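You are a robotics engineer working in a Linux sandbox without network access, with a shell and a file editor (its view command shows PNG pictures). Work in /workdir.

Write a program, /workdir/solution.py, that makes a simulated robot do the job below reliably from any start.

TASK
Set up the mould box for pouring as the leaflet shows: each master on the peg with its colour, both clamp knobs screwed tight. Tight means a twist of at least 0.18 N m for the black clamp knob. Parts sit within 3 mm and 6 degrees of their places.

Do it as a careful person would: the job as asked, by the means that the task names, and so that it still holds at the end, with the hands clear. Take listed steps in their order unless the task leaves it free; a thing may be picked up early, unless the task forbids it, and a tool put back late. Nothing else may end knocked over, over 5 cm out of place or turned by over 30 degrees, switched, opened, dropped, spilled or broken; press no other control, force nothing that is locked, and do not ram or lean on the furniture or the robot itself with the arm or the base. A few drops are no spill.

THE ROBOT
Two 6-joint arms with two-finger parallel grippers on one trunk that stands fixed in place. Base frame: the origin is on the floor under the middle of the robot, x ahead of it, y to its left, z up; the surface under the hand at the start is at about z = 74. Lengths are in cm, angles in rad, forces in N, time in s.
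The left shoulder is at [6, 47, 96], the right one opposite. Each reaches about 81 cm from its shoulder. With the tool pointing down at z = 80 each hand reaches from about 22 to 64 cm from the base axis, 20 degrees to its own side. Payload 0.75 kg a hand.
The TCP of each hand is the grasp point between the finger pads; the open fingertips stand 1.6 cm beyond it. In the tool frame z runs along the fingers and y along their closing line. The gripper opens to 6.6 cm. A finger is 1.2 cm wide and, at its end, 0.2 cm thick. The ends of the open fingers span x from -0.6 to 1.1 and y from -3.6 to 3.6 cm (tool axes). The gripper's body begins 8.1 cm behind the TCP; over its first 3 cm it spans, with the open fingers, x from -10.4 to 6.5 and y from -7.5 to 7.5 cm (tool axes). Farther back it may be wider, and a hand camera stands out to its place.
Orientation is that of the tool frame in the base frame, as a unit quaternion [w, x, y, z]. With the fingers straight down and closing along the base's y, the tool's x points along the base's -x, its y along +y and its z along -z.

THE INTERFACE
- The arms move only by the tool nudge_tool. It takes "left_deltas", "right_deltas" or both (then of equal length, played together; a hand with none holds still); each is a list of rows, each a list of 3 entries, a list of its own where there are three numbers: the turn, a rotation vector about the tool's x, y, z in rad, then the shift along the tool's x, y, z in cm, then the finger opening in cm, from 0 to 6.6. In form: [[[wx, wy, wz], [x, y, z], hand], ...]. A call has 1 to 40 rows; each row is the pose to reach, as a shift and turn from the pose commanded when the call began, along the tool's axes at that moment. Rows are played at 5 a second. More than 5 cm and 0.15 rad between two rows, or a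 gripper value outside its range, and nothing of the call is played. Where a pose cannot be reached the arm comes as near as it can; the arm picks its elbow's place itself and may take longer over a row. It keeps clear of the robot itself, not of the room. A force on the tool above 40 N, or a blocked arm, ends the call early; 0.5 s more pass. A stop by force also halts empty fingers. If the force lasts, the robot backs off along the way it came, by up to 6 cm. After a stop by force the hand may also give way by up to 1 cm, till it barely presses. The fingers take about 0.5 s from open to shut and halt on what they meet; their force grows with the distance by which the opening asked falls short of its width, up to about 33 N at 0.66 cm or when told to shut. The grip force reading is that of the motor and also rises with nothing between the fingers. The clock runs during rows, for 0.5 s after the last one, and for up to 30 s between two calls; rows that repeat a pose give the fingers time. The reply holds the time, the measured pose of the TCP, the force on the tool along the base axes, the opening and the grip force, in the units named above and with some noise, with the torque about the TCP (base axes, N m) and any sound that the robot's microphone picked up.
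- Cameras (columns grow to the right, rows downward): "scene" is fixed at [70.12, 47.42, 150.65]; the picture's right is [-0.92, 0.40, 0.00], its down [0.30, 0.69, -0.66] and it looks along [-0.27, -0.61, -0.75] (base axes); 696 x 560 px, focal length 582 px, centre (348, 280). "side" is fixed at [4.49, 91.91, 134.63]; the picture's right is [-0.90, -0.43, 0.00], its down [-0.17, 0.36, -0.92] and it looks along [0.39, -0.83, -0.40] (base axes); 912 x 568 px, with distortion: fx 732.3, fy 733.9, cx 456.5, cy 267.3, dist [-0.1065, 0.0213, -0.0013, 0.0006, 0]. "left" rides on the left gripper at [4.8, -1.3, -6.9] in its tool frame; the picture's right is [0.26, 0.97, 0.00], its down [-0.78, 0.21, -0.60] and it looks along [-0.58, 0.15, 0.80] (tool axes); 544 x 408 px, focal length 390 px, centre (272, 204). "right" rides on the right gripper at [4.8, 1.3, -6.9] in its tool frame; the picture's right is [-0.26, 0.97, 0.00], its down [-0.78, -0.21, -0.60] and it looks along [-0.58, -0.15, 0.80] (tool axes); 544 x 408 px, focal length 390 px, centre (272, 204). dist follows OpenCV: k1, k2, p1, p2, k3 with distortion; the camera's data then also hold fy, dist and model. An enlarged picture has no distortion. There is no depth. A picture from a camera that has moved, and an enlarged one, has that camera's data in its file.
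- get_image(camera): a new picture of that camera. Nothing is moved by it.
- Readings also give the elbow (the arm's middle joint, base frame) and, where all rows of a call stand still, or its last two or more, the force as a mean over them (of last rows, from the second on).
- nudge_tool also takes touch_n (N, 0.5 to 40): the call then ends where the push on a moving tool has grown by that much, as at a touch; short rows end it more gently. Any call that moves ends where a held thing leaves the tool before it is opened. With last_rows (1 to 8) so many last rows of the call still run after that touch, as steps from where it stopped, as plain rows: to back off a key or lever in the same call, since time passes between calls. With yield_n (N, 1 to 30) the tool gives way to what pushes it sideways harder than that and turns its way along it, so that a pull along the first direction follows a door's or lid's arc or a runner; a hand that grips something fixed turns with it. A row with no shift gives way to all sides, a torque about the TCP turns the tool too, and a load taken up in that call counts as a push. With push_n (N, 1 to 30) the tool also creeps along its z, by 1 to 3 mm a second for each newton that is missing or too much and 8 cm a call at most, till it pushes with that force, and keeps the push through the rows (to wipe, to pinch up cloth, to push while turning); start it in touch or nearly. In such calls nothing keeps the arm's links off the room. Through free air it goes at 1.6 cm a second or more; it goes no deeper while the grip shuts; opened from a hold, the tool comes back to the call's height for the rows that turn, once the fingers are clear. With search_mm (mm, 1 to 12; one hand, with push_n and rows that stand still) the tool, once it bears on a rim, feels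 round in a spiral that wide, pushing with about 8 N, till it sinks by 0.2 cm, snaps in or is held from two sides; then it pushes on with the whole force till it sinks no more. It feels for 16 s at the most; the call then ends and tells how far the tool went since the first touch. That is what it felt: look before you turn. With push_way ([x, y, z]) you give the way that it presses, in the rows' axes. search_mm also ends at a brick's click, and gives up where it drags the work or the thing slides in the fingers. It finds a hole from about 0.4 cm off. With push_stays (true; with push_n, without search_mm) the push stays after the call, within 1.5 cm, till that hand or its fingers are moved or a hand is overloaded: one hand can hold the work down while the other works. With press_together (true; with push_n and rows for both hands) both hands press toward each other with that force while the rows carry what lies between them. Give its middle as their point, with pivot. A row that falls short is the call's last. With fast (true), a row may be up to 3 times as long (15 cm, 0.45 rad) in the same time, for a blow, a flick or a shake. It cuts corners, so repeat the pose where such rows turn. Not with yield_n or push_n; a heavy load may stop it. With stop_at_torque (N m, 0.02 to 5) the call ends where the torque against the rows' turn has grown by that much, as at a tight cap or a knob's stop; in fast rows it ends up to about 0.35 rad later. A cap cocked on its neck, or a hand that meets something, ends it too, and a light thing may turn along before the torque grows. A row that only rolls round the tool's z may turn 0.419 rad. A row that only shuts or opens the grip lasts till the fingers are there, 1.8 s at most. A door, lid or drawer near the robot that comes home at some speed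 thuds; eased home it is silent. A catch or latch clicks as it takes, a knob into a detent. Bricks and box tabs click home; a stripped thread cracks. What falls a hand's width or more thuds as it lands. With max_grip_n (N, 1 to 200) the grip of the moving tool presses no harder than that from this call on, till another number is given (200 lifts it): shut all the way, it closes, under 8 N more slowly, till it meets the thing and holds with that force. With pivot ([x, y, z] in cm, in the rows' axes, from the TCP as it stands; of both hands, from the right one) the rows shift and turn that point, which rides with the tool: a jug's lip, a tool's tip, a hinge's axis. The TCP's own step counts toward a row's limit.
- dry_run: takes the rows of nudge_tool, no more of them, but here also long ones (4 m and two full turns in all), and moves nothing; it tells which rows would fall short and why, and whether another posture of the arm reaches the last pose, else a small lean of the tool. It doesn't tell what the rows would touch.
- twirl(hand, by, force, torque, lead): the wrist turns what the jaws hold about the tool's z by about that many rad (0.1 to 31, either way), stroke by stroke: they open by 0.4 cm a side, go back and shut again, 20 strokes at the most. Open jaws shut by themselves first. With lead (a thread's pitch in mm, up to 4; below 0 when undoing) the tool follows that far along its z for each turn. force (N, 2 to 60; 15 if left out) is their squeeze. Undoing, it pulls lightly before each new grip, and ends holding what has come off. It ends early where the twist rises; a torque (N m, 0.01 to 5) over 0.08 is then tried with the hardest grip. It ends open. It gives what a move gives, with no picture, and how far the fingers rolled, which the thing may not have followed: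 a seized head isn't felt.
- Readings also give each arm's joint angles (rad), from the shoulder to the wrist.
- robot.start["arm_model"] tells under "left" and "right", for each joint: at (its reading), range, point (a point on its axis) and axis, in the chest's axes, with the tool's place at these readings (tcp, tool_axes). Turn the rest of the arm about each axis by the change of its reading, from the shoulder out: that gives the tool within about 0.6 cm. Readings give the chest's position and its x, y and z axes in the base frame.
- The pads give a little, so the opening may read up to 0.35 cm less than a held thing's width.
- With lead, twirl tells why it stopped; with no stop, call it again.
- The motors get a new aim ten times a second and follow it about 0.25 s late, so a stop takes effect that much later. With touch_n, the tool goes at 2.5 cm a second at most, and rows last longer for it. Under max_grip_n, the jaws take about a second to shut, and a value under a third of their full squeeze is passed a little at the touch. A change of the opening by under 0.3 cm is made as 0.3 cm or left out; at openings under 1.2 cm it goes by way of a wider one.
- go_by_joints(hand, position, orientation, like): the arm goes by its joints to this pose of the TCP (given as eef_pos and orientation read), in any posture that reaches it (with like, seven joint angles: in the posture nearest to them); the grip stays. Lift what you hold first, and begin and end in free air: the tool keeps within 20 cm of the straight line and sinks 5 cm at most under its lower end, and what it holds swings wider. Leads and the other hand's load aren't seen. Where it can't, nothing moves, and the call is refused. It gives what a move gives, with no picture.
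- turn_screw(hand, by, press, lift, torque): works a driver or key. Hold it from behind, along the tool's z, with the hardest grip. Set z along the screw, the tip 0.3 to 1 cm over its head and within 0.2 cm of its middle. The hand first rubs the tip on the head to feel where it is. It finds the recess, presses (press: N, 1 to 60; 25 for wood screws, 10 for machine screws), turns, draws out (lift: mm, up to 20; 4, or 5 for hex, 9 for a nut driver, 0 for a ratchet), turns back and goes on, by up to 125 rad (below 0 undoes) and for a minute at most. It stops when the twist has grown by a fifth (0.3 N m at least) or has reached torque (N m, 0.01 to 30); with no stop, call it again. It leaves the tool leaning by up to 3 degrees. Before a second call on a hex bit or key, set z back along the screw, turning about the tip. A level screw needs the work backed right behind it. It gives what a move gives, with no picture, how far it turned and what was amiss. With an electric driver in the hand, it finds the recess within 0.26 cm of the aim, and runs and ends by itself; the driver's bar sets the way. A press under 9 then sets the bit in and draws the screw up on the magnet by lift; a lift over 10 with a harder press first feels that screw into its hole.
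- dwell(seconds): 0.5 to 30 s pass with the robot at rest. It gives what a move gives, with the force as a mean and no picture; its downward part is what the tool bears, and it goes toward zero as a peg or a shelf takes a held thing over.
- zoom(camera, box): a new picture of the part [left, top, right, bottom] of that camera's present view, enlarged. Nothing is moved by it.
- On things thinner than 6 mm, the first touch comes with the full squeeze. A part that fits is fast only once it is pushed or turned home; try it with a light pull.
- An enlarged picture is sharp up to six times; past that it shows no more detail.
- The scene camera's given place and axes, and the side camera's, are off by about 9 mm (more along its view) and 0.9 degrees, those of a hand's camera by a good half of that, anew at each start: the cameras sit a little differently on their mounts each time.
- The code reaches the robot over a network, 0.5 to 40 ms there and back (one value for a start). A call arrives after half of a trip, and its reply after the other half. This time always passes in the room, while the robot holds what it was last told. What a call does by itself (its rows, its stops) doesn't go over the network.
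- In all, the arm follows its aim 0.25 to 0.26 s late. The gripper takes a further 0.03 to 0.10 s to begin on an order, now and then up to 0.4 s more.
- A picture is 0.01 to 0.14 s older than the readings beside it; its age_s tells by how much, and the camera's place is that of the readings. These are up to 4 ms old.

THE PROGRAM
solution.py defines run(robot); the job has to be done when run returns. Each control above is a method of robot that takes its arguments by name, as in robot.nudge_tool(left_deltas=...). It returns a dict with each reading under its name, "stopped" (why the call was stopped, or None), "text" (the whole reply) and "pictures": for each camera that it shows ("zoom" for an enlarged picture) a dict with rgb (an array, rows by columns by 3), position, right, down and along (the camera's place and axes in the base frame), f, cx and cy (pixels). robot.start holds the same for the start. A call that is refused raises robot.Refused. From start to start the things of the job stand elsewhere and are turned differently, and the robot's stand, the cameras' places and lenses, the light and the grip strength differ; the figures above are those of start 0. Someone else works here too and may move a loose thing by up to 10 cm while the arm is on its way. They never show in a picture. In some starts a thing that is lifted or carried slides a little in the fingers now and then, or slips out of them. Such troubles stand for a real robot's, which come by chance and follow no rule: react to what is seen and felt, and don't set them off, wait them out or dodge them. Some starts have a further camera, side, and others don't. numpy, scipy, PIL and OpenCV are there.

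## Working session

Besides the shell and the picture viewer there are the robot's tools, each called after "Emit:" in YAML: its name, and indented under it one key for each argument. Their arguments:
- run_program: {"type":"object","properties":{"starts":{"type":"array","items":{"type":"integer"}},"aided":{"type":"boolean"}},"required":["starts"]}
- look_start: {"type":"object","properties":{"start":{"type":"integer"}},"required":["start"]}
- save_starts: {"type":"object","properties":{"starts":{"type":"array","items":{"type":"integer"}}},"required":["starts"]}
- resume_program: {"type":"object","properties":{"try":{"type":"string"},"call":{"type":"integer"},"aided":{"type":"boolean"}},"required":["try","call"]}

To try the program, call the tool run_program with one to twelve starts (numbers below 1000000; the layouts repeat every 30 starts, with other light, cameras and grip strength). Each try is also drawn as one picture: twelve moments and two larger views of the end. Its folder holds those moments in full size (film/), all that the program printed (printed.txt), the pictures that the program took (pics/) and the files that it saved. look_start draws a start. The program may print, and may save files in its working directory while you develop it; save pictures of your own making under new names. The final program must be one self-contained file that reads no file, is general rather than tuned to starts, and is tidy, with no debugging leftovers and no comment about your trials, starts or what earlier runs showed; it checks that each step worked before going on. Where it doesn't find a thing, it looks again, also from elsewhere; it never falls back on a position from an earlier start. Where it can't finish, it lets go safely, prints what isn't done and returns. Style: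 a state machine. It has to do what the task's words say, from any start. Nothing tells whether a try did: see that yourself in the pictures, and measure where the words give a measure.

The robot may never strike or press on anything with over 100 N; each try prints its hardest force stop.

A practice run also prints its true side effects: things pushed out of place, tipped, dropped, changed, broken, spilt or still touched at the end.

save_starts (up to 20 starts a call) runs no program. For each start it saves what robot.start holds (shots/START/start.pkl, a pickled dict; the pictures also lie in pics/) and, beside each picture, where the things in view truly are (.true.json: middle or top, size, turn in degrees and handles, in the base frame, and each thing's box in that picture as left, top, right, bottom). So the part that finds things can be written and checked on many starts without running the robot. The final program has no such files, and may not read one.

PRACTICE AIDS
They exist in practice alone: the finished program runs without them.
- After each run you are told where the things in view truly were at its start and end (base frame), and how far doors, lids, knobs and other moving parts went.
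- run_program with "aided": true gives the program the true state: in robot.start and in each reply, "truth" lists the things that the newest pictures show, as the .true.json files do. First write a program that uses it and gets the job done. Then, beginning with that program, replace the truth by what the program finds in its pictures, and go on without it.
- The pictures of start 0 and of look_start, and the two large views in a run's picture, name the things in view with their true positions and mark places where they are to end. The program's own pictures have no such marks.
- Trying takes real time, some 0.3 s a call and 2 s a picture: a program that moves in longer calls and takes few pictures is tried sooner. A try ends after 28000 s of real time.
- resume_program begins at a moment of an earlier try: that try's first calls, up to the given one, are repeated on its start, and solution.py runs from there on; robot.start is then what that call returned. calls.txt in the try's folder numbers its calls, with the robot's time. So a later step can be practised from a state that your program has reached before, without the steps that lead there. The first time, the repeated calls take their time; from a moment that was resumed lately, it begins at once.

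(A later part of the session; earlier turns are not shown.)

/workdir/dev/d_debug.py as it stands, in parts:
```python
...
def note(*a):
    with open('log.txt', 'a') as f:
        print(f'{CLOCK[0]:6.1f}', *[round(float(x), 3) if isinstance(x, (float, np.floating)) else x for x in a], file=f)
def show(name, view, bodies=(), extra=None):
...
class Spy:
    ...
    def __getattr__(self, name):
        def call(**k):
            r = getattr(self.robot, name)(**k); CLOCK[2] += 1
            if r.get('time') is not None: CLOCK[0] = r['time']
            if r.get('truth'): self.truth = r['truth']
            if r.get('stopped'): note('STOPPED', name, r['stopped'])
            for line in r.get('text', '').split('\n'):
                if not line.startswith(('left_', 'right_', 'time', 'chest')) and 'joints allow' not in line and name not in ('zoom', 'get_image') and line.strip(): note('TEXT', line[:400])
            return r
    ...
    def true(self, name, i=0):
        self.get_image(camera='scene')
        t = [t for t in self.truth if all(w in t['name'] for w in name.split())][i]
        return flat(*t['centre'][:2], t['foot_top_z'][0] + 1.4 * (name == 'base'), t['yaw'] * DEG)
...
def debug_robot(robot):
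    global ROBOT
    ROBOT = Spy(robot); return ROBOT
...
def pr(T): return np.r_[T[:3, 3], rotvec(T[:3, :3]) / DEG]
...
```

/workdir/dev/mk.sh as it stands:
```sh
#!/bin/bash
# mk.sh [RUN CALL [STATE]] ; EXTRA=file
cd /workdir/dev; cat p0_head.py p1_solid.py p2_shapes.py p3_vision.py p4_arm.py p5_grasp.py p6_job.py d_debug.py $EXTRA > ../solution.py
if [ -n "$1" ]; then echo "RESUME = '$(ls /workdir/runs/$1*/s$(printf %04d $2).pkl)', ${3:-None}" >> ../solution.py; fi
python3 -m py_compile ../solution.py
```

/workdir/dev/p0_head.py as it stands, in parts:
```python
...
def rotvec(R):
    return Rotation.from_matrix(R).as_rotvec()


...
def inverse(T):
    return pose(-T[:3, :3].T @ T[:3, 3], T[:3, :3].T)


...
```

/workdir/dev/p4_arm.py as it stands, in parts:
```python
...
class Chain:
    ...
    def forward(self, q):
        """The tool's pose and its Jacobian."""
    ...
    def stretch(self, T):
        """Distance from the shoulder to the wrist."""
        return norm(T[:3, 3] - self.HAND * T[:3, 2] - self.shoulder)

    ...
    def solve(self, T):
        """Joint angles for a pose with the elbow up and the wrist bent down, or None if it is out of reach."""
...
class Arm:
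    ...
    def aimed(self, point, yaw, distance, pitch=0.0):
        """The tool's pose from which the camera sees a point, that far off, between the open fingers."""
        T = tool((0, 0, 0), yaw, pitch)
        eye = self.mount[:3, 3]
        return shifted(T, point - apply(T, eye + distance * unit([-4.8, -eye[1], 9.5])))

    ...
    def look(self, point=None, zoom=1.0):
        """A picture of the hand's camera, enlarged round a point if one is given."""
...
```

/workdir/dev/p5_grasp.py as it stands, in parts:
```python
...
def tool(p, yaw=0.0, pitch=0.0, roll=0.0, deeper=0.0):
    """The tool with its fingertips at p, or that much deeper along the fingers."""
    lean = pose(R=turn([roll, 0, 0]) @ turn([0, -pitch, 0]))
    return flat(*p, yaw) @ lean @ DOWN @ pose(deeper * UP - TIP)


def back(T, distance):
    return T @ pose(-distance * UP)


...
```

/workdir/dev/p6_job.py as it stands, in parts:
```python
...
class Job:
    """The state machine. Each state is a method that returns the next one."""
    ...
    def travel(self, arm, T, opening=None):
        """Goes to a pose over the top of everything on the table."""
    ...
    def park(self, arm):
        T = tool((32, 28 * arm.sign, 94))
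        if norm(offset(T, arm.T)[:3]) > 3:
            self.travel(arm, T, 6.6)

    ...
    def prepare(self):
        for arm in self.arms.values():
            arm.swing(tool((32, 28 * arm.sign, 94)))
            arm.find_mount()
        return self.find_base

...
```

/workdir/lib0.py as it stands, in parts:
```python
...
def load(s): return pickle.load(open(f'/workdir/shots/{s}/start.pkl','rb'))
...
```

Emit:
run_program:
  starts: [2,31,36]
  aided: true

```text
start 2: the program crashed; ended at 531 s after 514 calls; force stops 0; side effects: mb clamp is still touched; picture: runs/023_start2/film.png
truly, at the start (base frame, cm): mould box base middle [48.6, -13.5, 78.4], turned -166.0 degrees; grey nozzle master middle [48.0, 5.8, 76.1], turned -90.0 degrees; red nose master middle [48.0, 18.2, 76.2], turned -90.0 degrees; yellow tank master middle [48.0, 12.0, 76.2], turned -90.0 degrees; long mould wall middle [66.0, 15.5, 77.0], turned -90.0 degrees; short mould wall middle [55.5, 17.5, 77.0], turned -90.0 degrees; long mould wall middle [61.0, 15.5, 77.0], turned -90.0 degrees; short mould wall middle [55.5, 7.5, 77.0], turned -90.0 degrees; green clamp cross middle [61.0, -42.8, 75.7], turned -89.0 degrees; orange pouring cup middle [48.0, -37.0, 76.3], turned -89.0 degrees; black clamp knob middle [48.0, -43.8, 75.2], turned -89.0 degrees; black clamp knob middle [48.1, -50.0, 75.2], turned -89.0 degrees; grey mould tray middle [54.0, -42.9, 74.8], turned -89.0 degrees; cream mould tray middle [56.0, 12.0, 74.7], turned -90.0 degrees
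truly, at the end (base frame, cm): mould box base middle [26.8, -2.2, 78.4], turned 166.0 degrees; grey nozzle master middle [30.1, -3.0, 77.1], turned -59.0 degrees; red nose master middle [26.8, -2.1, 77.2], turned -104.0 degrees; yellow tank master middle [23.5, -1.4, 77.2], turned -164.0 degrees; long mould wall middle [27.6, 1.5, 78.0], turned 166.0 degrees; short mould wall middle [32.6, -3.5, 78.0], turned -104.0 degrees; long mould wall middle [25.9, -5.8, 78.0], turned -13.0 degrees; short mould wall middle [21.0, -0.8, 78.0], turned -103.0 degrees; green clamp cross middle [26.8, -2.2, 82.3], turned -14.0 degrees; orange pouring cup middle [48.0, -37.0, 76.3], turned -89.0 degrees; black clamp knob middle [48.0, -43.8, 75.2], turned -89.0 degrees; black clamp knob middle [48.1, -50.0, 75.2], turned -89.0 degrees; cream mould tray middle [55.2, 12.3, 74.7], turned -91.0 degrees; blue t-shirt middle [53.7, 40.8, 78.6], its own corners (two of the hem, then the upper outer ends) [[54.3, 43.5, 78.6], [44.5, 39.6, 74.1], [52.2, 43.3, 74.1], [60.3, 29.2, 74.1]], the middle of its top edge [52.7, 37.7, 74.7], 12% lying open
Traceback (most recent call last):
  File "solution.py", line 1281, in run
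    state = state()
  File "solution.py", line 1164, in lost
    raise RuntimeError('lost')
RuntimeError: lost

start 31: the program crashed; ended at 110 s after 72 calls; force stops 0; side effects: mb bell is still touched; picture: runs/023_start31/film.png
truly, at the start (base frame, cm): mould box base middle [50.9, -9.0, 78.4], turned -85.0 degrees; grey nozzle master middle [48.0, 10.8, 76.1], turned -90.0 degrees; red nose master middle [48.0, 23.2, 76.2], turned -90.0 degrees; yellow tank master middle [48.0, 17.0, 76.2], turned -90.0 degrees; long mould wall middle [66.0, 20.5, 77.0], turned -90.0 degrees; short mould wall middle [55.5, 22.5, 77.0], turned -90.0 degrees; long mould wall middle [61.0, 20.5, 77.0], turned -90.0 degrees; short mould wall middle [55.5, 12.5, 77.0], turned -90.0 degrees; green clamp cross middle [61.3, -34.8, 75.7], turned -83.0 degrees; orange pouring cup middle [47.6, -30.5, 76.3], turned -83.0 degrees; black clamp knob middle [48.5, -37.3, 75.2], turned -83.0 degrees; black clamp knob middle [49.3, -43.4, 75.2], turned -83.0 degrees; blue t-shirt middle [53.7, 45.8, 78.6], its own corners (two of the hem, then the upper outer ends) [[54.3, 48.5, 78.6], [44.5, 44.6, 74.1], [52.2, 48.3, 74.1], [60.3, 34.2, 74.1]], the middle of its top edge [52.7, 42.7, 74.7], 12% lying open; grey mould tray middle [54.3, -35.7, 74.8], turned -83.0 degrees
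truly, at the end (base frame, cm): mould box base middle [29.1, -0.4, 78.4], turned -177.0 degrees; grey nozzle master middle [48.0, 11.1, 81.9], turned -90.0 degrees; red nose master middle [47.9, 23.2, 76.2], turned -90.0 degrees; yellow tank master middle [47.9, 16.9, 76.2], turned -90.0 degrees; long mould wall middle [65.9, 20.4, 77.0], turned -90.0 degrees; short mould wall middle [55.4, 22.4, 77.0], turned -90.0 degrees; long mould wall middle [60.9, 20.4, 77.0], turned -90.0 degrees; short mould wall middle [55.4, 12.5, 77.0], turned -90.0 degrees; green clamp cross middle [61.3, -34.8, 75.7], turned -83.0 degrees; orange pouring cup middle [47.6, -30.5, 76.3], turned -83.0 degrees; black clamp knob middle [48.5, -37.3, 75.2], turned -83.0 degrees; black clamp knob middle [49.3, -43.4, 75.2], turned -83.0 degrees; cream mould tray middle [55.9, 16.9, 74.7], turned -90.0 degrees; grey mould tray middle [54.3, -35.7, 74.8], turned -83.0 degrees; blue t-shirt middle [53.7, 45.8, 78.6], its own corners (two of the hem, then the upper outer ends) [[54.3, 48.5, 78.6], [44.5, 44.6, 74.1], [52.2, 48.3, 74.1], [60.3, 34.2, 74.1]], the middle of its top edge [52.7, 42.7, 74.7], 12% lying open; mould leaflet middle [81.4, -9.7, 87.3], turned -89.0 degrees
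Traceback (most recent call last):
  File "solution.py", line 1281, in run
    state = state()
  File "solution.py", line 1176, in carry
    _, self.seat, self.rise = min(self.seats(arm, thing.kind, inverse(thing.held)), key=lambda s: s[0])
                              ~~~^^^^^^^^^^^^^^^^^^^^^^^^^^^^^^^^^^^^^^^^^^^^^^^^^^^^^^^^^^^^^^^^^^^^^^
ValueError: min() iterable argument is empty

start 36: the program crashed; ended at 151 s after 114 calls; force stops 1, the hardest at 40 N; side effects: mb tank is still touched; picture: runs/023_start36/film.png
truly, at the start (base frame, cm): mould box base middle [49.1, -12.1, 78.4], turned 145.0 degrees; grey nozzle master middle [48.0, 5.8, 76.1], turned -90.0 degrees; red nose master middle [48.0, 18.2, 76.2], turned -90.0 degrees; yellow tank master middle [48.0, 12.0, 76.2], turned -90.0 degrees; long mould wall middle [66.0, 15.5, 77.0], turned -90.0 degrees; short mould wall middle [55.5, 17.5, 77.0], turned -90.0 degrees; long mould wall middle [61.0, 15.5, 77.0], turned -90.0 degrees; short mould wall middle [55.5, 7.5, 77.0], turned -90.0 degrees; green clamp cross middle [62.9, -42.3, 75.7], turned -90.0 degrees; orange pouring cup middle [49.9, -36.2, 76.3], turned -90.0 degrees; black clamp knob middle [49.9, -43.0, 75.2], turned -90.0 degrees; black clamp knob middle [49.8, -49.2, 75.2], turned -90.0 degrees; cream mould tray middle [56.0, 12.0, 74.7], turned -90.0 degrees
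truly, at the end (base frame, cm): mould box base middle [27.4, -1.1, 78.4], turned 153.0 degrees; grey nozzle master middle [30.5, -2.7, 77.1], turned -72.0 degrees; red nose master middle [48.0, 18.2, 76.2], turned -90.0 degrees; yellow tank master middle [24.4, 0.3, 77.9], turned -177.0 degrees; long mould wall middle [66.0, 15.5, 77.0], turned -90.0 degrees; short mould wall middle [55.5, 17.5, 77.0], turned -90.0 degrees; long mould wall middle [61.0, 15.5, 77.0], turned -90.0 degrees; short mould wall middle [55.5, 7.5, 77.0], turned -90.0 degrees; green clamp cross middle [62.9, -42.3, 75.7], turned -90.0 degrees; orange pouring cup middle [49.9, -36.2, 76.3], turned -90.0 degrees; black clamp knob middle [49.9, -43.0, 75.2], turned -90.0 degrees; black clamp knob middle [49.8, -49.2, 75.2], turned -90.0 degrees; cream mould tray middle [56.0, 12.0, 74.7], turned -90.0 degrees
Traceback (most recent call last):
  File "solution.py", line 1281, in run
    state = state()
  File "solution.py", line 1164, in lost
    raise RuntimeError('lost')
RuntimeError: lost
```

```bash
cd /workdir; ls runs | tail -4; for r in runs/023*; do echo $r; ./l ${r#runs/} 0 9999 'base \|==\|watch\|width\|see \|seat\|learn\|at grasp' | cut -c1-190; done
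```

```text
022_start2
023_start2
023_start31
023_start36
runs/023_start2
 2.8 mount left [-0.61 -0.03 -0.1 -0.01 0. 0.] 0.968
 5.1 mount right [0.4 0.2 -0.07 -0. 0. 0.] 0.917
 5.1 drag right 2 [5.9 -3.33 4.2 127.28 -127.28 -0.] [([29.6, -13.5, 75.4, -0. , -0. , -166.]), ([28.6 , -0.3 , 75.4 , 0. , 0. , 177.14])]
 16.5 dragged [0.8 -1.15 -0.98 -1.18 -0.08 -1.02] [4.8, 3.0, -1.7]
 17.6 dragged [-0.04 -0.42 -0.66 -0.98 0.34 -1.44] [0.8, -3.4, -1.4]
 21.7 dragged [1.65 -1.92 -1.49 -2.6 0.37 -2.4] [-0.2, -10.4, -3.2]
 23.1 dragged [0.82 -0.65 -1.49 -2.75 0.35 -1.06] [-0.2, -9.6, -3.5]
 24.2 dragged [-0.18 0.07 -1.41 -2.02 0.42 0.64] [1.6, -5.1, -5.6]
 64.5 zero [([-1.77, -0.46, -0.03, 3.45, 0.87, -1.79]), ([0.02, -0.21, 0.02, -1.04, -0.24, -1.83])] [27.36 -2.85 75.4 0. 0. 166.34] [27. -2.6 75.4 0. 0. 166.]
 64.5 plan grey master left tip [0.05 -0.05 0.61] way [0.15 -0.15 -0.98] lean [0. 0. 0.] 54.766
 77.5 in hand 0.821 106 [-0.07 0.05 0.11 -0.12 -0.16 0.]
 83.5 trim 0 [-0.21 -0.55 0. 0.]
 84.8 PECK 0 [0. 0.] [0.01 -0.08 1.36 0. -0.06 0.2] -> [-0.15 0.13 0.19 0.6 -0.11 -0.04] [0.1, -0.7, 8.1]
 85.6 home [-0.11 0.05 0.13 0.13 -0.2 -0.16]
 88.2 CHECK grey master [-0.05 0.01 0.08 0.95 1.45 -0.01] true [0.03 -0.1 0. 0. 0. -90.]
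 88.2 plan yellow master left tip [0. 0. 1.05] way [0. 0. -1.] lean [0. 0. 0.] 55.033
 100.1 in hand 0.789 57 [-0.01 -0.02 0.1 0.29 -0.11 0.]
 111.6 trim 6 [-0.14 0.11 0. 0.]
 113.0 PECK 0 [0. 0.] [0.16 0. 1.32 0.34 -0.57 -0.] -> [-0.02 -0.08 0.31 0.19 0.11 -0.07] [0.5, -0.1, 1.8]
 113.7 home [-0.03 -0.1 0.09 -0.02 0.01 -0.12]
 116.0 CHECK yellow master [-0.02 0.06 0.19 1.07 -0.74 0.11] true [0.03 0.01 0. 0. 0. -90.]
 116.0 plan red master left tip [0. 0. 0.6] way [0. 0. -1.] lean [0. 0. 0.] 51.284
 131.0 in hand 0.818 66 [-0.09 0.05 0.17 0.21 0.05 0.]
 140.2 trim 2 [0.13 0.58 0. 0.]
 141.5 PECK 0 [0. 0.] [0.05 -0.16 1.24 0.1 -0.14 -0.39] -> [0.17 -0.26 0.98 -0.04 -0.36 -0.37] [0.5, 0.5, 15.9]
 141.5 SEEN [0.32 -0.34 1.04 0.19 -0.14 -0.31] depth [-0.12 -0.12] true [0.48 -0.29 -0.1 -0. -0. -90.]
 151.9 trim 8 [0.54 -0.24 0. 0.]
 153.2 PECK 1 [-0. 0.] [0.13 -0.22 1.84 -0.43 0.37 0.45] -> [-0.14 0.2 0.44 0.97 1.59 0.45] [0.9, -0.3, 2.2]
 154.1 home [-0.12 0.18 0.41 0.51 0.23 -0.07]
 156.4 CHECK red master [-0.07 -0.01 0.19 0.89 0.13 -0.13] true [0. 0. 0. -0. -0. -91.]
 156.4 plan long wall left tip [-1.3 0. 3.] way [0.41 -0. -0.91] lean [0. 0. 0.] 58.919
 175.8 in hand 0.992 119 [-0.05 0.05 0.07 0.08 0.3 -0.12]
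 192.6 trim 4 [-0.21 -0.01 0. -0.03]
 193.9 PECK 0 [0. 0.] [0.1 -0.18 5.14 -0.6 -0.77 0.03] -> [-0.14 0.12 3.88 0.42 -0.54 0.24] [-1.1, -1.0, 3.7]
 193.9 SEEN [-0.01 0.06 3.77 -0.28 -0.98 0.11] depth [0.76 0.58] true [-0.16 0.1 3.6 0. 0. 0.]
 196.3 TEXT left hand out of reach, approached as far as the arm can: row 6 (row 6: the arm would meet the robot's body; short by 0.7 cm and 0.0 rad)
 196.3 home [0.02 0.03 1.39 -0.2 -0.76 0.19]
 198.6 CHECK long wall [0.04 0.12 0.02 1.15 -0.45 -0.11] true [0.05 0.04 0. 0. 0. 0.]
 198.6 plan long wall left tip [0. 0. 3.] way [0.41 -0. -0.91] lean [16. -0. -0.] 59.019
 219.2 in hand 0.922 115 [-0.09 0.14 -0.03 0.13 1.25 0.07]
 230.2 trim 4 [0.46 -0.25 -0. 0.06]
 231.6 PECK 0 [0. 0.] [-0.05 0.02 4.45 0.46 0.31 -0.05] -> [0.09 -0.1 3.87 0.2 -0.09 -0.21] [1.3, -1.7, 2.2]
 231.6 SEEN [0.06 -0.1 3.73 0.35 -0.28 -0.25] depth [0.73 0.68] true [-0.02 -0.08 3.6 0. 0. 0.]
 234.2 home [0.1 -0.01 0.14 0.43 -0.07 -0.27]
 236.5 CHECK long wall [0.09 -0.17 -0. -2.28 -0.64 0.25] true [0.05 0.04 0. 0. 0. 0.]
 236.5 plan short wall left tip [-1.3 0. 3.7] way [0.41 0. -0.91] lean [0. 0. 0.] 57.68
 246.1 plan short wall left tip [-1.3 0. 3.7] way [0.41 0. -0.91] lean [0. 0. 0.] 57.68
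 250.0 plan short wall left tip [-1.3 0. 3.7] way [0.41 0. -0.91] lean [0. 0. 0.] 57.68
 254.9 plan short wall left tip [-1.3 0. 3.7] way [0.41 0. -0.91] lean [0. 0. 0.] 57.68
 259.8 plan short wall left tip [-1.3 0. 3.7] way [0.41 0. -0.91] lean [0. 0. 0.] 57.68
 264.9 plan short wall left tip [-1.3 0. 3.7] way [0.41 0. -0.91] lean [0. 0. 0.] 57.68
 269.8 plan short wall left tip [-1.3 0. 3.7] way [0.41 0. -0.91] lean [0. 0. 0.] 57.68
 274.8 plan short wall left tip [-1.3 0. 3.7] way [0.41 0. -0.91] lean [0. 0. 0.] 57.68
 279.6 plan short wall left tip [-1.3 0. 3.7] way [0.41 0. -0.91] lean [0. 0. 0.] 57.68
 284.4 plan short wall left tip [-1.3 0. 3.7] way [0.41 0. -0.91] lean [0. 0. 0.] 57.68
 289.1 plan short wall left tip [-1.3 0. 3.7] way [0.41 0. -0.91] lean [0. 0. 0.] 57.68
 294.1 plan short wall left tip [-1.3 0. 3.7] way [0.41 0. -0.91] lean [0. 0. 0.] 57.68
 298.9 plan short wall left tip [-1.3 0. 3.7] way [0.41 0. -0.91] lean [0. 0. 0.] 57.68
 303.8 plan short wall left tip [-1.3 0. 3.7] way [0.41 0. -0.91] lean [0. 0. 0.] 57.68
 309.0 plan short wall left tip [-1.3 0. 3.7] way [0.41 0. -0.91] lean [0. 0. 0.] 57.68
 312.8 plan short wall left tip [-1.3 0. 3.7] way [0.41 0. -0.91] lean [0. 0. 0.] 57.68
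 316.7 plan short wall left tip [-1.3 0. 3.7] way [0.41 0. -0.91] lean [0. 0. 0.] 57.68
 320.4 plan short wall left tip [-1.3 0. 3.7] way [0.41 0. -0.91] lean [0. 0. 0.] 57.68
 324.3 plan short wall left tip [-1.3 0. 3.7] way [0.41 0. -0.91] lean [0. 0. 0.] 57.68
 327.8 plan short wall left tip [-1.3 0. 3.7] way [0.41 0. -0.91] lean [0. 0. 0.] 57.68
 330.4 plan short wall left tip [-1.3 0. 3.7] way [0.41 0. -0.91] lean [0. 0. 0.] 57.68
 334.3 plan short wall left tip [-1.3 0. 3.7] way [0.41 0. -0.91] lean [0. 0. 0.] 57.68
 337.7 plan short wall left tip [-1.3 0. 3.7] way [0.41 0. -0.91] lean [0. 0. 0.] 57.68
 341.6 plan short wall left tip [-1.3 0. 3.7] way [0.41 0. -0.91] lean [0. 0. 0.] 57.68
 346.5 plan short wall left tip [-1.3 0. 3.7] way [0.41 0. -0.91] lean [0. 0. 0.] 57.68
 351.3 plan short wall left tip [-1.3 0. 3.7] way [0.41 0. -0.91] lean [0. 0. 0.] 57.68
 356.5 plan short wall left tip [-1.3 0. 3.7] way [0.41 0. -0.91] lean [0. 0. 0.] 57.68
 361.4 plan short wall left tip [-1.3 0. 3.7] way [0.21 -0. -0.98] lean [0. 0. 0.] 58.219
 372.1 plan short wall left tip [-1.3 0. 3.7] way [0.41 -0. -0.91] lean [0. 0. 0.] 57.346
 377.5 plan short wall left tip [-1.3 0. 3.7] way [0.41 -0. -0.91] lean [0. 0. 0.] 57.346
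 389.0 in hand 0.941 85 [-0.08 0.2 0.06 -0.13 0.48 -0.1]
 401.0 trim 4 [-0.06 0.07 -0. 0.02]
 402.3 PECK 0 [0. 0.] [0.21 0.16 5.3 0.5 -0.77 -0.02] -> [-0.05 -0.13 3.79 -0.47 0.43 -0.07] [0.4, -2.3, 3.2]
 402.3 SEEN [-0. -0.03 3.83 -0.27 0.79 -0.09] depth [0.56 0.65] true [-0.13 -0.04 3.6 0. 0. 0.]
 406.6 home [0.1 -0.05 1.2 0.02 -0.48 -0.28]
 409.1 CHECK short wall [0.03 -0.06 0.04 -0.84 -0.55 0.24] true [0.04 0.08 0. 0. 0. 1.]
 409.1 plan short wall left tip [-1.3 0. 3.] way [0. 0. -1.] lean [0. 0. 0.] 56.573
 429.8 in hand 0.964 84 [-0.01 -0.06 0.02 0.03 -0.3 -0.1]
 439.6 trim 1 [-0.17 -0.09 0. -0.17]
 441.1 PECK 0 [0. 0.] [0.15 0.13 5.11 0.3 -0.25 0.24] -> [0.06 0.06 4.31 -0.15 0.08 -0.05] [-4.6, 6.5, 12.5]
 441.1 SEEN [0.14 0.09 4.27 -0.65 0.17 -0.78] depth [0.17 0.18] true [0.03 0.04 4.2 0. 0. -0.]
 445.0 trim 0 [0.42 0.21 0. 0.07]
 446.4 PECK 1 [-0. 0.] [0.01 0.03 4.7 -0.15 0.16 -0.1] -> [-0.07 -0.11 4.21 -0.57 0.75 -0.11] [-2.7, 4.4, 5.0]
 446.4 SEEN [-0.03 -0.03 4.2 -0.45 0.51 0.11] depth [0.21 0.27] true [-0.14 -0.1 4.1 0. 0. 1.]
 457.9 trim 11 [-0.31 0.12 0. 0.21]
 459.3 PECK 2 [0. -0.] [-0.05 -0.09 4.03 0.28 -0.15 -0.29] -> [-0.06 -0.14 3.76 0.32 -0.32 -0.73] [3.3, -5.4, 1.2]
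 459.3 SEEN [-0.02 -0.04 3.72 0.61 -0.25 -0.51] depth [0.73 0.7] true [-0.14 -0.1 3.7 0. 0. -0.]
 462.2 home [0.02 -0.08 2.55 0.09 -0.48 -0.14]
 464.8 CHECK short wall [0.07 -0.1 -0.01 -0.72 -0.71 0.15] true [-0.14 -0.1 0. 0. 0. 1.]
 464.8 plan cross right tip [-2.9 0. -0.3] way [0. 0. -1.] lean [0. 0. 0.] 55.448
 486.0 in hand 1.0 403 [-0.02 0.09 -0.08 0.14 -0.12 -0.31]
 497.4 trim 5 [0.31 0.09 0. -0.37]
 498.8 PECK 0 [0. 0.] [0. 0.16 2.86 1. -0.58 0.21] -> [0.06 0.05 1.86 0.2 -0.66 0.35] [-1.4, -5.1, 9.7]
 498.8 SEEN [-0.05 -0.1 1.45 -0.21 9.09 0.24] depth [-0.58 2.09] true [0.02 -0.1 -0.3 0. 0. 1.]
 506.5 trim 5 [-0.38 0.08 0. 0.2]
 507.8 PECK 1 [-0. 0.] [0.05 0.08 2.56 0.24 -0.27 -0.13] -> [0.06 0.01 1.85 -0.43 -0.56 0.05] [-0.2, 0.9, 7.2]
 507.8 SEEN [0.01 -0.07 1.53 -0.41 9.56 0.27] depth [-0.74 2.07] true [0.02 -0.1 -0.3 0. 0. 1.]
 512.1 trim 1 [-0.32 -0.06 0. 0.13]
 513.5 PECK 2 [0. -0.] [0.03 0.1 2.54 0.57 -0.39 -0.09] -> [0.12 0.01 1.93 0.05 -0.78 -0.17] [-2.3, -4.9, 11.3]
 513.5 SEEN [0.1 -0.07 1.51 -0.21 9.47 0.25] depth [-0.7 2.08] true [0. 0. -0.2 0. 0. 0.]
 524.6 trim 10 [-0.29 0.16 -0. -0.06]
 525.9 PECK 3 [0.03 0.04] [0.05 0.22 2.97 0.48 -0.69 0.03] -> [0.05 0.35 2.8 0.37 -1.76 0.45] [-2.3, -4.6, 18.8]
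 525.9 SEEN [-0.06 0.25 2.51 -0.3 2.08 0.34] depth [-0.62 -0.] true [-0.07 0.29 2.1 0. 0. 1.]
 529.6 trim 0 [0.22 -0.13 0. -0.24]
 531.0 PECK 4 [-0. -0.] [-0.03 0.12 2.61 0.33 -0.37 0.14] -> [0.13 0. 1.77 -0.85 -1.18 0.73] [0.2, -0.9, 6.1]
runs/023_start31
 4.8 mount left [-0.06 -0.03 -0.06 0. -0. 0.01] 0.969
 7.4 mount right [0.25 0.49 -1.11 0. -0.01 -0.01] 0.983
 7.4 drag right 2 [5.55 -3.68 4.2 180. -0. 0.] [([29.6, -9. , 75.4, 0. , 0. , -85.]), ([28.6 , -0.3 , 75.4 , 0. , 0. , -20.05])]
 20.1 STOPPED nudge_tool stopped in row 16 (right hand): the held thing left the tool; the commanded pose is now the measured one
 20.1 TEXT stopped in row 16 (right hand): the held thing left the tool; the commanded pose is now the measured one
 20.1 dragged [3.24 0.12 -0.2 -0.59 -0.03 -0.06] [-0.5, -2.0, 0.1]
 21.7 dragged [-1.71 -0.06 -0.19 -0.02 -0.02 0.08] [2.1, 4.4, -2.4]
 22.4 dragged [-0.75 -0.17 -0.21 0.16 -0.09 0.16] [-2.1, -3.2, 1.5]
 29.4 dragged [-0.1 -0.12 -0.16 -0.45 0.18 0.12] [-2.6, -4.3, 0.6]
 37.9 drag right 2 [5.9 -4.03 4.2 127.28 127.28 0.] [([29.6, -11.3, 75.4, -0. , -0. , -129.]), ([28.6 , -0.3 , 75.4 , 0. , 0. , 177.14])]
 49.3 dragged [1.04 -0.54 -0.38 -0.37 -0.22 -1.34] [5.6, 3.2, -2.6]
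 50.3 dragged [0.1 -0.19 -0.37 -0.58 -0.36 -1.7] [4.7, 2.7, -1.9]
 56.3 dragged [1.11 -0.86 -0.85 -1.59 -0.02 -1.47] [-1.5, -9.9, -0.6]
 57.4 dragged [0.64 0.07 -0.14 -0.45 -0.38 -0.46] [0.3, -7.1, -1.7]
 58.4 dragged [0.29 0.13 -0.23 -0.53 -0.46 0.28] [5.0, 3.9, -0.8]
 95.6 zero [([0.43, 0.06, -0.46, -1.52, 0.17, -1.99]), ([1.7 , -0.13, 0.04, -3.91, -1.73, -3.03])] [29.43 -0.52 75.4 -0. -0. -176.74] [29.1 -0.4 75.4 -0. -0. -177.]
 95.6 plan grey master left tip [0. 0. 0.6] way [0. 0. -1.] lean [0. 0. 0.] 55.799
 110.2 in hand 0.854 96 [-0.21 0.2 0.43 0.45 -0.27 -0.]
runs/023_start36
 2.8 mount left [-0.24 -0.9 -1.2 0. -0.01 0.01] 0.918
 5.7 mount right [0.09 0.13 0.02 0.01 -0. -0.] 0.937
 5.7 drag right 2 [5.55 3.68 4.2 180. -0. 0.] [([29.6, -12.1, 75.4, 0. , 0. , 145.]), ([28.6 , -0.3 , 75.4 , 0. , 0. , 159.95])]
 16.5 dragged [1.36 -0.39 -0.26 -0.44 -0.95 -1.81] [6.2, 3.0, -5.6]
 17.4 dragged [0.45 -0.14 -0.25 -0.3 -0.51 -0.82] [5.9, 1.9, -7.4]
 20.3 STOPPED nudge_tool stopped in row 6 (right hand): the held thing left the tool; the commanded pose is now the measured one
 20.3 TEXT stopped in row 6 (right hand): the held thing left the tool; the commanded pose is now the measured one
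 20.3 dragged [0.83 -4.95 -0.23 -0.67 -0.38 -8.87] [0.0, 0.9, 2.4]
 21.6 STOPPED nudge_tool stopped in row 4 (right hand): the force on the tool passed its limit at 40 N (the readings are from after the stop); the commanded pose is now the measured one
 21.6 TEXT stops so far: 1, the hardest at 40 N
 21.6 TEXT stopped in row 4 (right hand): the force on the tool passed its limit at 40 N (the readings are from after the stop); the commanded pose is now the measured one
 21.6 dragged [0.6 -4. -0.13 -1.95 0.31 -7.46] [2.2, 3.0, -0.3]
 23.7 TEXT stops so far: 1, the hardest at 40 N
 23.7 dragged [-1.01 3.27 -0.16 -0.26 0.12 9.26] [-2.0, -5.0, 0.8]
 24.7 TEXT stops so far: 1, the hardest at 40 N
 25.7 TEXT stops so far: 1, the hardest at 40 N
 26.6 TEXT stops so far: 1, the hardest at 40 N
 27.6 TEXT stops so far: 1, the hardest at 40 N
 30.3 TEXT stops so far: 1, the hardest at 40 N
 30.3 drag left 1 [5.9 -3.33 4.2 127.28 -127.28 -0.] [([28.6 , -0.3 , 75.4 , 0. , 0. , 159.95])]
 34.9 TEXT stops so far: 1, the hardest at 40 N
 40.3 TEXT stops so far: 1, the hardest at 40 N
 41.6 TEXT stops so far: 1, the hardest at 40 N
 42.6 TEXT stops so far: 1, the hardest at 40 N
 43.5 TEXT stops so far: 1, the hardest at 40 N
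 47.3 TEXT stops so far: 1, the hardest at 40 N
 47.3 dragged [-0.38 -0.05 -1.22 1.18 0.35 -3.07] [1.4, -8.5, -6.4]
 48.3 TEXT stops so far: 1, the hardest at 40 N
 49.5 TEXT stops so far: 1, the hardest at 40 N
 50.5 TEXT stops so far: 1, the hardest at 40 N
 51.4 TEXT stops so far: 1, the hardest at 40 N
 54.8 TEXT stops so far: 1, the hardest at 40 N
 57.3 TEXT stops so far: 1, the hardest at 40 N
 61.5 TEXT stops so far: 1, the hardest at 40 N
 65.4 TEXT stops so far: 1, the hardest at 40 N
 70.7 TEXT stops so far: 1, the hardest at 40 N
 73.8 TEXT stops so far: 1, the hardest at 40 N
 77.8 TEXT stops so far: 1, the hardest at 40 N
 81.7 TEXT stops so far: 1, the hardest at 40 N
 81.7 zero [([0.26, -0.13, 0.16, -1.2 , -0.26, 2.23]), ([-0.14, -0.29, -0.05, -0.26, 0.54, -3.2])] [27.51 -1.17 75.4 0. 0. 153.08] [27.4 -1.1 75.4 0. 0. 153.]
 81.7 plan grey master left tip [0.05 -0.05 0.61] way [0.15 -0.15 -0.98] lean [0. 0. 0.] 54.759
 85.8 TEXT stops so far: 1, the hardest at 40 N
 88.5 TEXT stops so far: 1, the hardest at 40 N
 89.6 TEXT stops so far: 1, the hardest at 40 N
 91.1 TEXT stops so far: 1, the hardest at 40 N
 92.3 TEXT stops so far: 1, the hardest at 40 N
 93.0 TEXT stops so far: 1, the hardest at 40 N
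 94.0 TEXT stops so far: 1, the hardest at 40 N
 94.9 TEXT stops so far: 1, the hardest at 40 N
 96.3 TEXT stops so far: 1, the hardest at 40 N
 96.3 in hand 0.951 122 [-0.06 0.06 0.04 -0.3 -0.12 -0.]
 97.5 TEXT stops so far: 1, the hardest at 40 N
 100.1 TEXT stops so far: 1, the hardest at 40 N
 101.2 TEXT stops so far: 1, the hardest at 40 N
 104.3 TEXT stops so far: 1, the hardest at 40 N
 105.1 TEXT stops so far: 1, the hardest at 40 N
 105.8 TEXT stops so far: 1, the hardest at 40 N
 106.6 TEXT stops so far: 1, the hardest at 40 N
 107.3 TEXT stops so far: 1, the hardest at 40 N
 107.3 trim 4 [-0.37 0.17 0. 0.]
 108.7 TEXT stops so far: 1, the hardest at 40 N
 108.7 PECK 0 [0. 0.] [0.06 -0.16 1.3 -0.49 -0.83 -0.56] -> [-0.11 0.16 0.33 -0.12 -0.91 -0.78] [1.2, -1.9, 1.6]
 109.6 TEXT stops so far: 1, the hardest at 40 N
 109.6 home [-0.1 0.16 0.16 -0.35 -0.34 -0.36]
 111.4 TEXT stops so far: 1, the hardest at 40 N
 112.8 TEXT stops so far: 1, the hardest at 40 N
 112.8 CHECK grey master [-0.06 0.07 0.11 1.52 1.44 -0.04] true [0.04 -0.06 0. 0. 0. -90.]
 112.8 plan yellow master left tip [0. 0. 1.05] way [0. 0. -1.] lean [0. 0. 0.] 55.027
 119.0 TEXT right hand out of reach, approached as far as the arm can: row 12 (row 12: the arm would meet the other arm; short by 1.1 cm and 0.087 rad)
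 119.0 TEXT stops so far: 1, the hardest at 40 N
 119.8 TEXT left hand out of reach, approached as far as the arm can: row 1 (row 1: the arm would meet the other arm; short by 2.0 cm and 0.0 rad)
 119.8 TEXT stops so far: 1, the hardest at 40 N
 121.0 TEXT left hand out of reach, approached as far as the arm can: row 1 (row 1: the arm would meet the other arm; short by 2.1 cm and 0.035 rad)
 121.0 TEXT stops so far: 1, the hardest at 40 N
 121.0 plan yellow master left tip [0. 0. 1.05] way [0. 0. -1.] lean [0. 0. 0.] 55.027
 122.6 TEXT left hand out of reach, approached as far as the arm can: row 1 (row 1: the arm would meet the other arm; short by 3.5 cm and 0.035 rad)
 122.6 TEXT stops so far: 1, the hardest at 40 N
 125.9 TEXT stops so far: 1, the hardest at 40 N
 129.1 TEXT stops so far: 1, the hardest at 40 N
 131.8 TEXT stops so far: 1, the hardest at 40 N
 132.9 TEXT stops so far: 1, the hardest at 40 N
 134.4 TEXT stops so far: 1, the hardest at 40 N
 135.6 TEXT stops so far: 1, the hardest at 40 N
 136.5 TEXT stops so far: 1, the hardest at 40 N
 137.5 TEXT stops so far: 1, the hardest at 40 N
 138.8 TEXT stops so far: 1, the hardest at 40 N
 138.8 in hand 0.831 71 [-0.01 0. -0.02 -0.03 -0.1 -0.]
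 140.0 TEXT stops so far: 1, the hardest at 40 N
 143.8 TEXT stops so far: 1, the hardest at 40 N
 144.9 TEXT stops so far: 1, the hardest at 40 N
 147.6 TEXT stops so far: 1, the hardest at 40 N
 148.4 TEXT stops so far: 1, the hardest at 40 N
 149.1 TEXT stops so far: 1, the hardest at 40 N
 149.9 TEXT stops so far: 1, the hardest at 40 N
 149.9 trim 3 [0.51 -0. 0. 0.]
 151.2 TEXT stops so far: 1, the hardest at 40 N
 151.2 PECK 0 [0. 0.] [0.09 0.05 1.35 -0.06 -0.14 0.48] -> [-0.02 0.02 0.84 -0.32 0.63 0.33] [-3.4, 11.1, 20.3]
```

```bash
cd /workdir; sed -i "s/if not line.startswith(('left_', 'right_', 'time', 'chest'))/if not line.startswith(('left_', 'right_', 'time', 'chest', 'stop'))/" dev/d_debug.py; ./l 023_start2 236 262 | cut -c1-150; ls runs/023_start2/*.jpg | sed -n '45,50p'
```

```text
 236.5 == check call 204 cpu 22 v55
 236.5 base 0.859 677 [0.29 0.12 -0.11 0.05 -0.09 0.05]
 236.5 measure near base 0.931 345 [-0.3 -0.12 0.07 -0.02 0.17 -0.06] long wall 0.844 212 [-0.06 0.19 -0.04 2.4 0.17 0.25]
 236.5 CHECK long wall [0.09 -0.17 -0. -2.28 -0.64 0.25] true [0.05 0.04 0. 0. 0. 0.]
 236.5 == next_step call 207 cpu 23 v58
 236.5 == find_part call 207 cpu 23 v58
 236.5 == pick call 208 cpu 23 v58
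 236.5 plan short wall left tip [-1.3 0. 3.7] way [0.41 0. -0.91] lean [0. 0. 0.] 57.68
 236.5 watch [71, 62, 89, 106, 78, 67, 95, 92, 83, 100, 106, 106]
 246.1 see short wall 0.474 76 [0.12 0.17 -0. -0.04 -0.12 -1.17]
 246.1 == find_part call 212 cpu 24 v59
 246.1 == pick call 213 cpu 24 v59
 246.1 plan short wall left tip [-1.3 0. 3.7] way [0.41 0. -0.91] lean [0. 0. 0.] 57.68
 246.1 watch [71, 62, 89, 88, 78, 67, 95, 92, 83, 100, 127, 106]
 248.6 see short wall 0.536 69 [0.18 0.11 -0.01 -0.02 -0.27 0.04]
 250.0 see short wall 0.448 105 [-0.11 2.17 -0.05 0.03 -0.09 0.94]
 250.0 == find_part call 217 cpu 26 v61
 250.0 == pick call 218 cpu 26 v61
 250.0 plan short wall left tip [-1.3 0. 3.7] way [0.41 0. -0.91] lean [0. 0. 0.] 57.68
 250.0 watch [71, 62, 89, 88, 78, 67, 95, 92, 83, 100, 127, 106]
 253.5 see short wall 0.521 73 [0.09 0.06 -0.08 -0.03 -0.31 0.]
 254.9 see short wall 0.476 105 [0.01 2.02 -0.1 0.05 -0.1 0.81]
 254.9 == find_part call 223 cpu 28 v63
 254.9 == pick call 224 cpu 28 v63
 254.9 plan short wall left tip [-1.3 0. 3.7] way [0.41 0. -0.91] lean [0. 0. 0.] 57.68
 254.9 watch [71, 62, 89, 88, 78, 67, 95, 92, 83, 100, 127, 106]
 258.3 see short wall 0.514 74 [0.09 0.12 -0.02 -0.02 -0.28 -0.07]
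 259.8 see short wall 0.393 107 [0.01 1.64 -0.17 0. -0.13 0.33]
 259.8 == find_part call 229 cpu 30 v65
 259.8 == pick call 230 cpu 30 v65
 259.8 plan short wall left tip [-1.3 0. 3.7] way [0.41 0. -0.91] lean [0. 0. 0.] 57.68
 259.8 watch [71, 62, 89, 88, 78, 67, 95, 92, 83, 100, 127, 106]
runs/023_start2/v045_far.jpg
runs/023_start2/v046_near.jpg
runs/023_start2/v047_long_wall.jpg
runs/023_start2/v048_long_wall.jpg
runs/023_start2/v049_base.jpg
runs/023_start2/v050_far.jpg
```

```bash
cd /workdir; ./v 023_start2 2 600 58 60 47 48
```

```text
(no output)
```

View /workdir/pics/a.png

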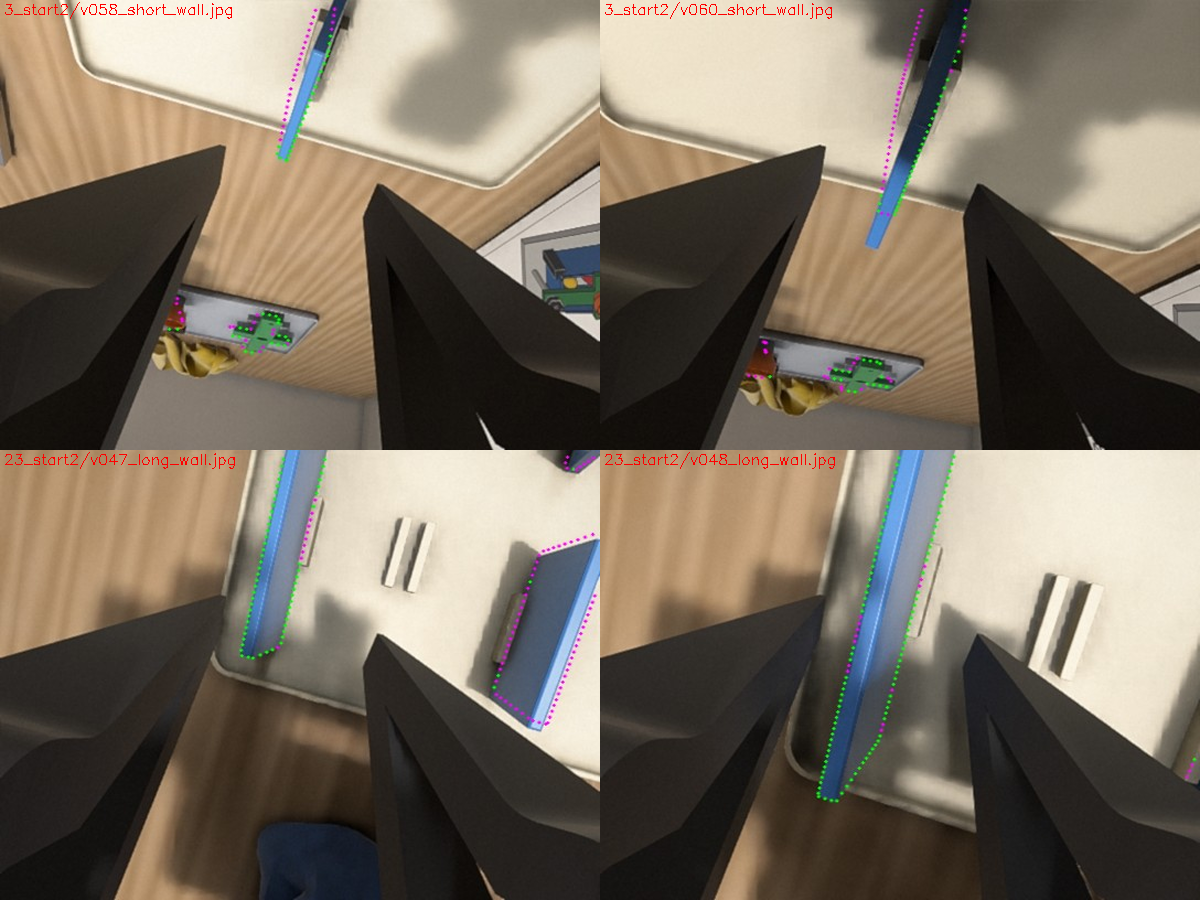

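```bash
cd /workdir/dev; cat > h1.py <<'E'
import json,glob,cv2,numpy as np,collections
import matplotlib; matplotlib.use('Agg')
E
cat > h1.py <<'E'
import json,glob,cv2,numpy as np,collections
np.set_printoptions(precision=2,suppress=True)
D=collections.defaultdict(list)
for f in sorted(glob.glob('/workdir/shots/*/pics/*.true.json')):
    if 'left' not in f and 'right' not in f: continue
    d=json.load(open(f)); im=cv2.imread(f.replace('.true.json','.png'))[:,:,::-1].astype(float)
    for t in (d if isinstance(d,list) else d['things']):
        if 'box' not in t: continue
        l,tp,r,b=t['box']; x,y=(l+r)//2,(tp+b)//2
        if not(5<x<538 and 5<y<120): continue
        c=np.median(im[y-2:y+3,x-2:x+3].reshape(-1,3),0); L=np.log(c+12)
        D[t['name']].append([L[0]-L[1],L[1]-L[2],c.mean()])
    c=np.median(im[:60].reshape(-1,3),0); L=np.log(c+12); D['top'].append([L[0]-L[1],L[1]-L[2],c.mean()])
for k,v in D.items(): print(k,len(v),*np.percentile(v,[0,15,50,85,100],axis=0).T)
E
python3 h1.py; ls ../shots | wc -l
```

```text
mould box base 21 [-0.03 -0.01  0.05  0.19  0.73] [-0.02 -0.    0.08  0.27  0.29] [ 38.67 111.33 168.33 227.33 244.67]
top 60 [-0.01  0.13  0.16  0.19  0.22] [0.14 0.21 0.25 0.28 0.32] [117.67 142.6  167.08 187.   210.  ]
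grey nozzle master 10 [-0.05 -0.04 -0.01  0.03  0.05] [-0.05 -0.02  0.02  0.06  0.08] [ 61.33  78.92 111.   128.05 162.67]
red nose master 2 [0.94 0.96 0.98 1.01 1.02] [0.2  0.2  0.2  0.21 0.21] [ 93.33  95.63 101.   106.37 108.67]
yellow tank master 3 [0.   0.02 0.06 0.14 0.17] [0.56 0.63 0.81 0.87 0.89] [159.   164.6  177.67 204.73 216.33]
cream mould tray 5 [-0.03 -0.01  0.02  0.05  0.07] [0.   0.01 0.09 0.14 0.16] [156.33 183.53 214.33 249.   254.  ]
blue t-shirt 2 [-0.25 -0.18 -0.01  0.15  0.22] [-0.35 -0.28 -0.09  0.09  0.17] [21.   24.7  33.33 41.97 45.67]
orange pouring cup 1 [0.7 0.7 0.7 0.7 0.7] [0.79 0.79 0.79 0.79 0.79] [72.33 72.33 72.33 72.33 72.33]
30
```

```bash
cd /workdir/dev; cat > t12.py <<'E'
def run(robot):
    robot = debug_robot(robot)
    job = Job(robot); job.prepare()
    ROBOT.get_image(camera='scene'); T0 = ROBOT.truth
    for side, spots in (('right', [(56, -9), (56, -27), (56, -45), (32, -38), (32, -18)]), ('left', [(56, 27), (56, 9), (32, 0), (32, 18), (32, 38)])):
        arm = job.arms[side]
        for x, y in spots:
            P = np.array([x, y, 75.])
            way = P - arm.chain.shoulder; yaw = np.arctan2(way[1], way[0]) * 0.5
            T = arm.aimed(P, yaw, 38, 0.0 if x > 45 else 0.4)
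            note(side, x, y, pr(T), arm.chain.stretch(T), arm.chain.solve(T))
            if arm.chain.solve(T) is None: continue
            job.travel(arm, T, 6.6)
            v = arm.look(); show('s', v, extra=dict(truth=ROBOT.truth, all=T0))
        job.park(arm)
    L, R = job.arms['left'], job.arms['right']
    if 'probe' not in globals(): return
    def dry(arm, Ts):
        o = inverse(arm.chain.forward(arm.q + arm.lag)[0])
        r = ROBOT.robot.dry_run(**{arm.side + '_deltas': [[rotvec((o @ T)[:3, :3]).tolist(), (o @ T)[:3, 3].tolist(), 3.0] for T in Ts]})
        return r
    for x in (12, 14, 16, 18, 20):
        r = dry(L, [tool((x, 10, 92)), tool((x, 10, 76))]); print(x, r['text'][:400])
    print(r.keys())
    job.travel(R, tool((38, 0, 92), 0, 0, 0.8), 3.0)
    for yaw, pitch, roll in ((0, 0, -0.8), (-np.pi / 2, -0.8, 0), (np.pi / 2, 0.8, 0), (-np.pi / 2, -1.4, 0)):
        T = tool((38, 0, 92), yaw, pitch, roll)
        print(T[:3, 2], R.T[:3, 2], dry(L, [back(T, 15), T])['text'][:400])
E
echo "probe = 1" >> t12.py; EXTRA=t12.py ./mk.sh
```

```text
(no output)
```

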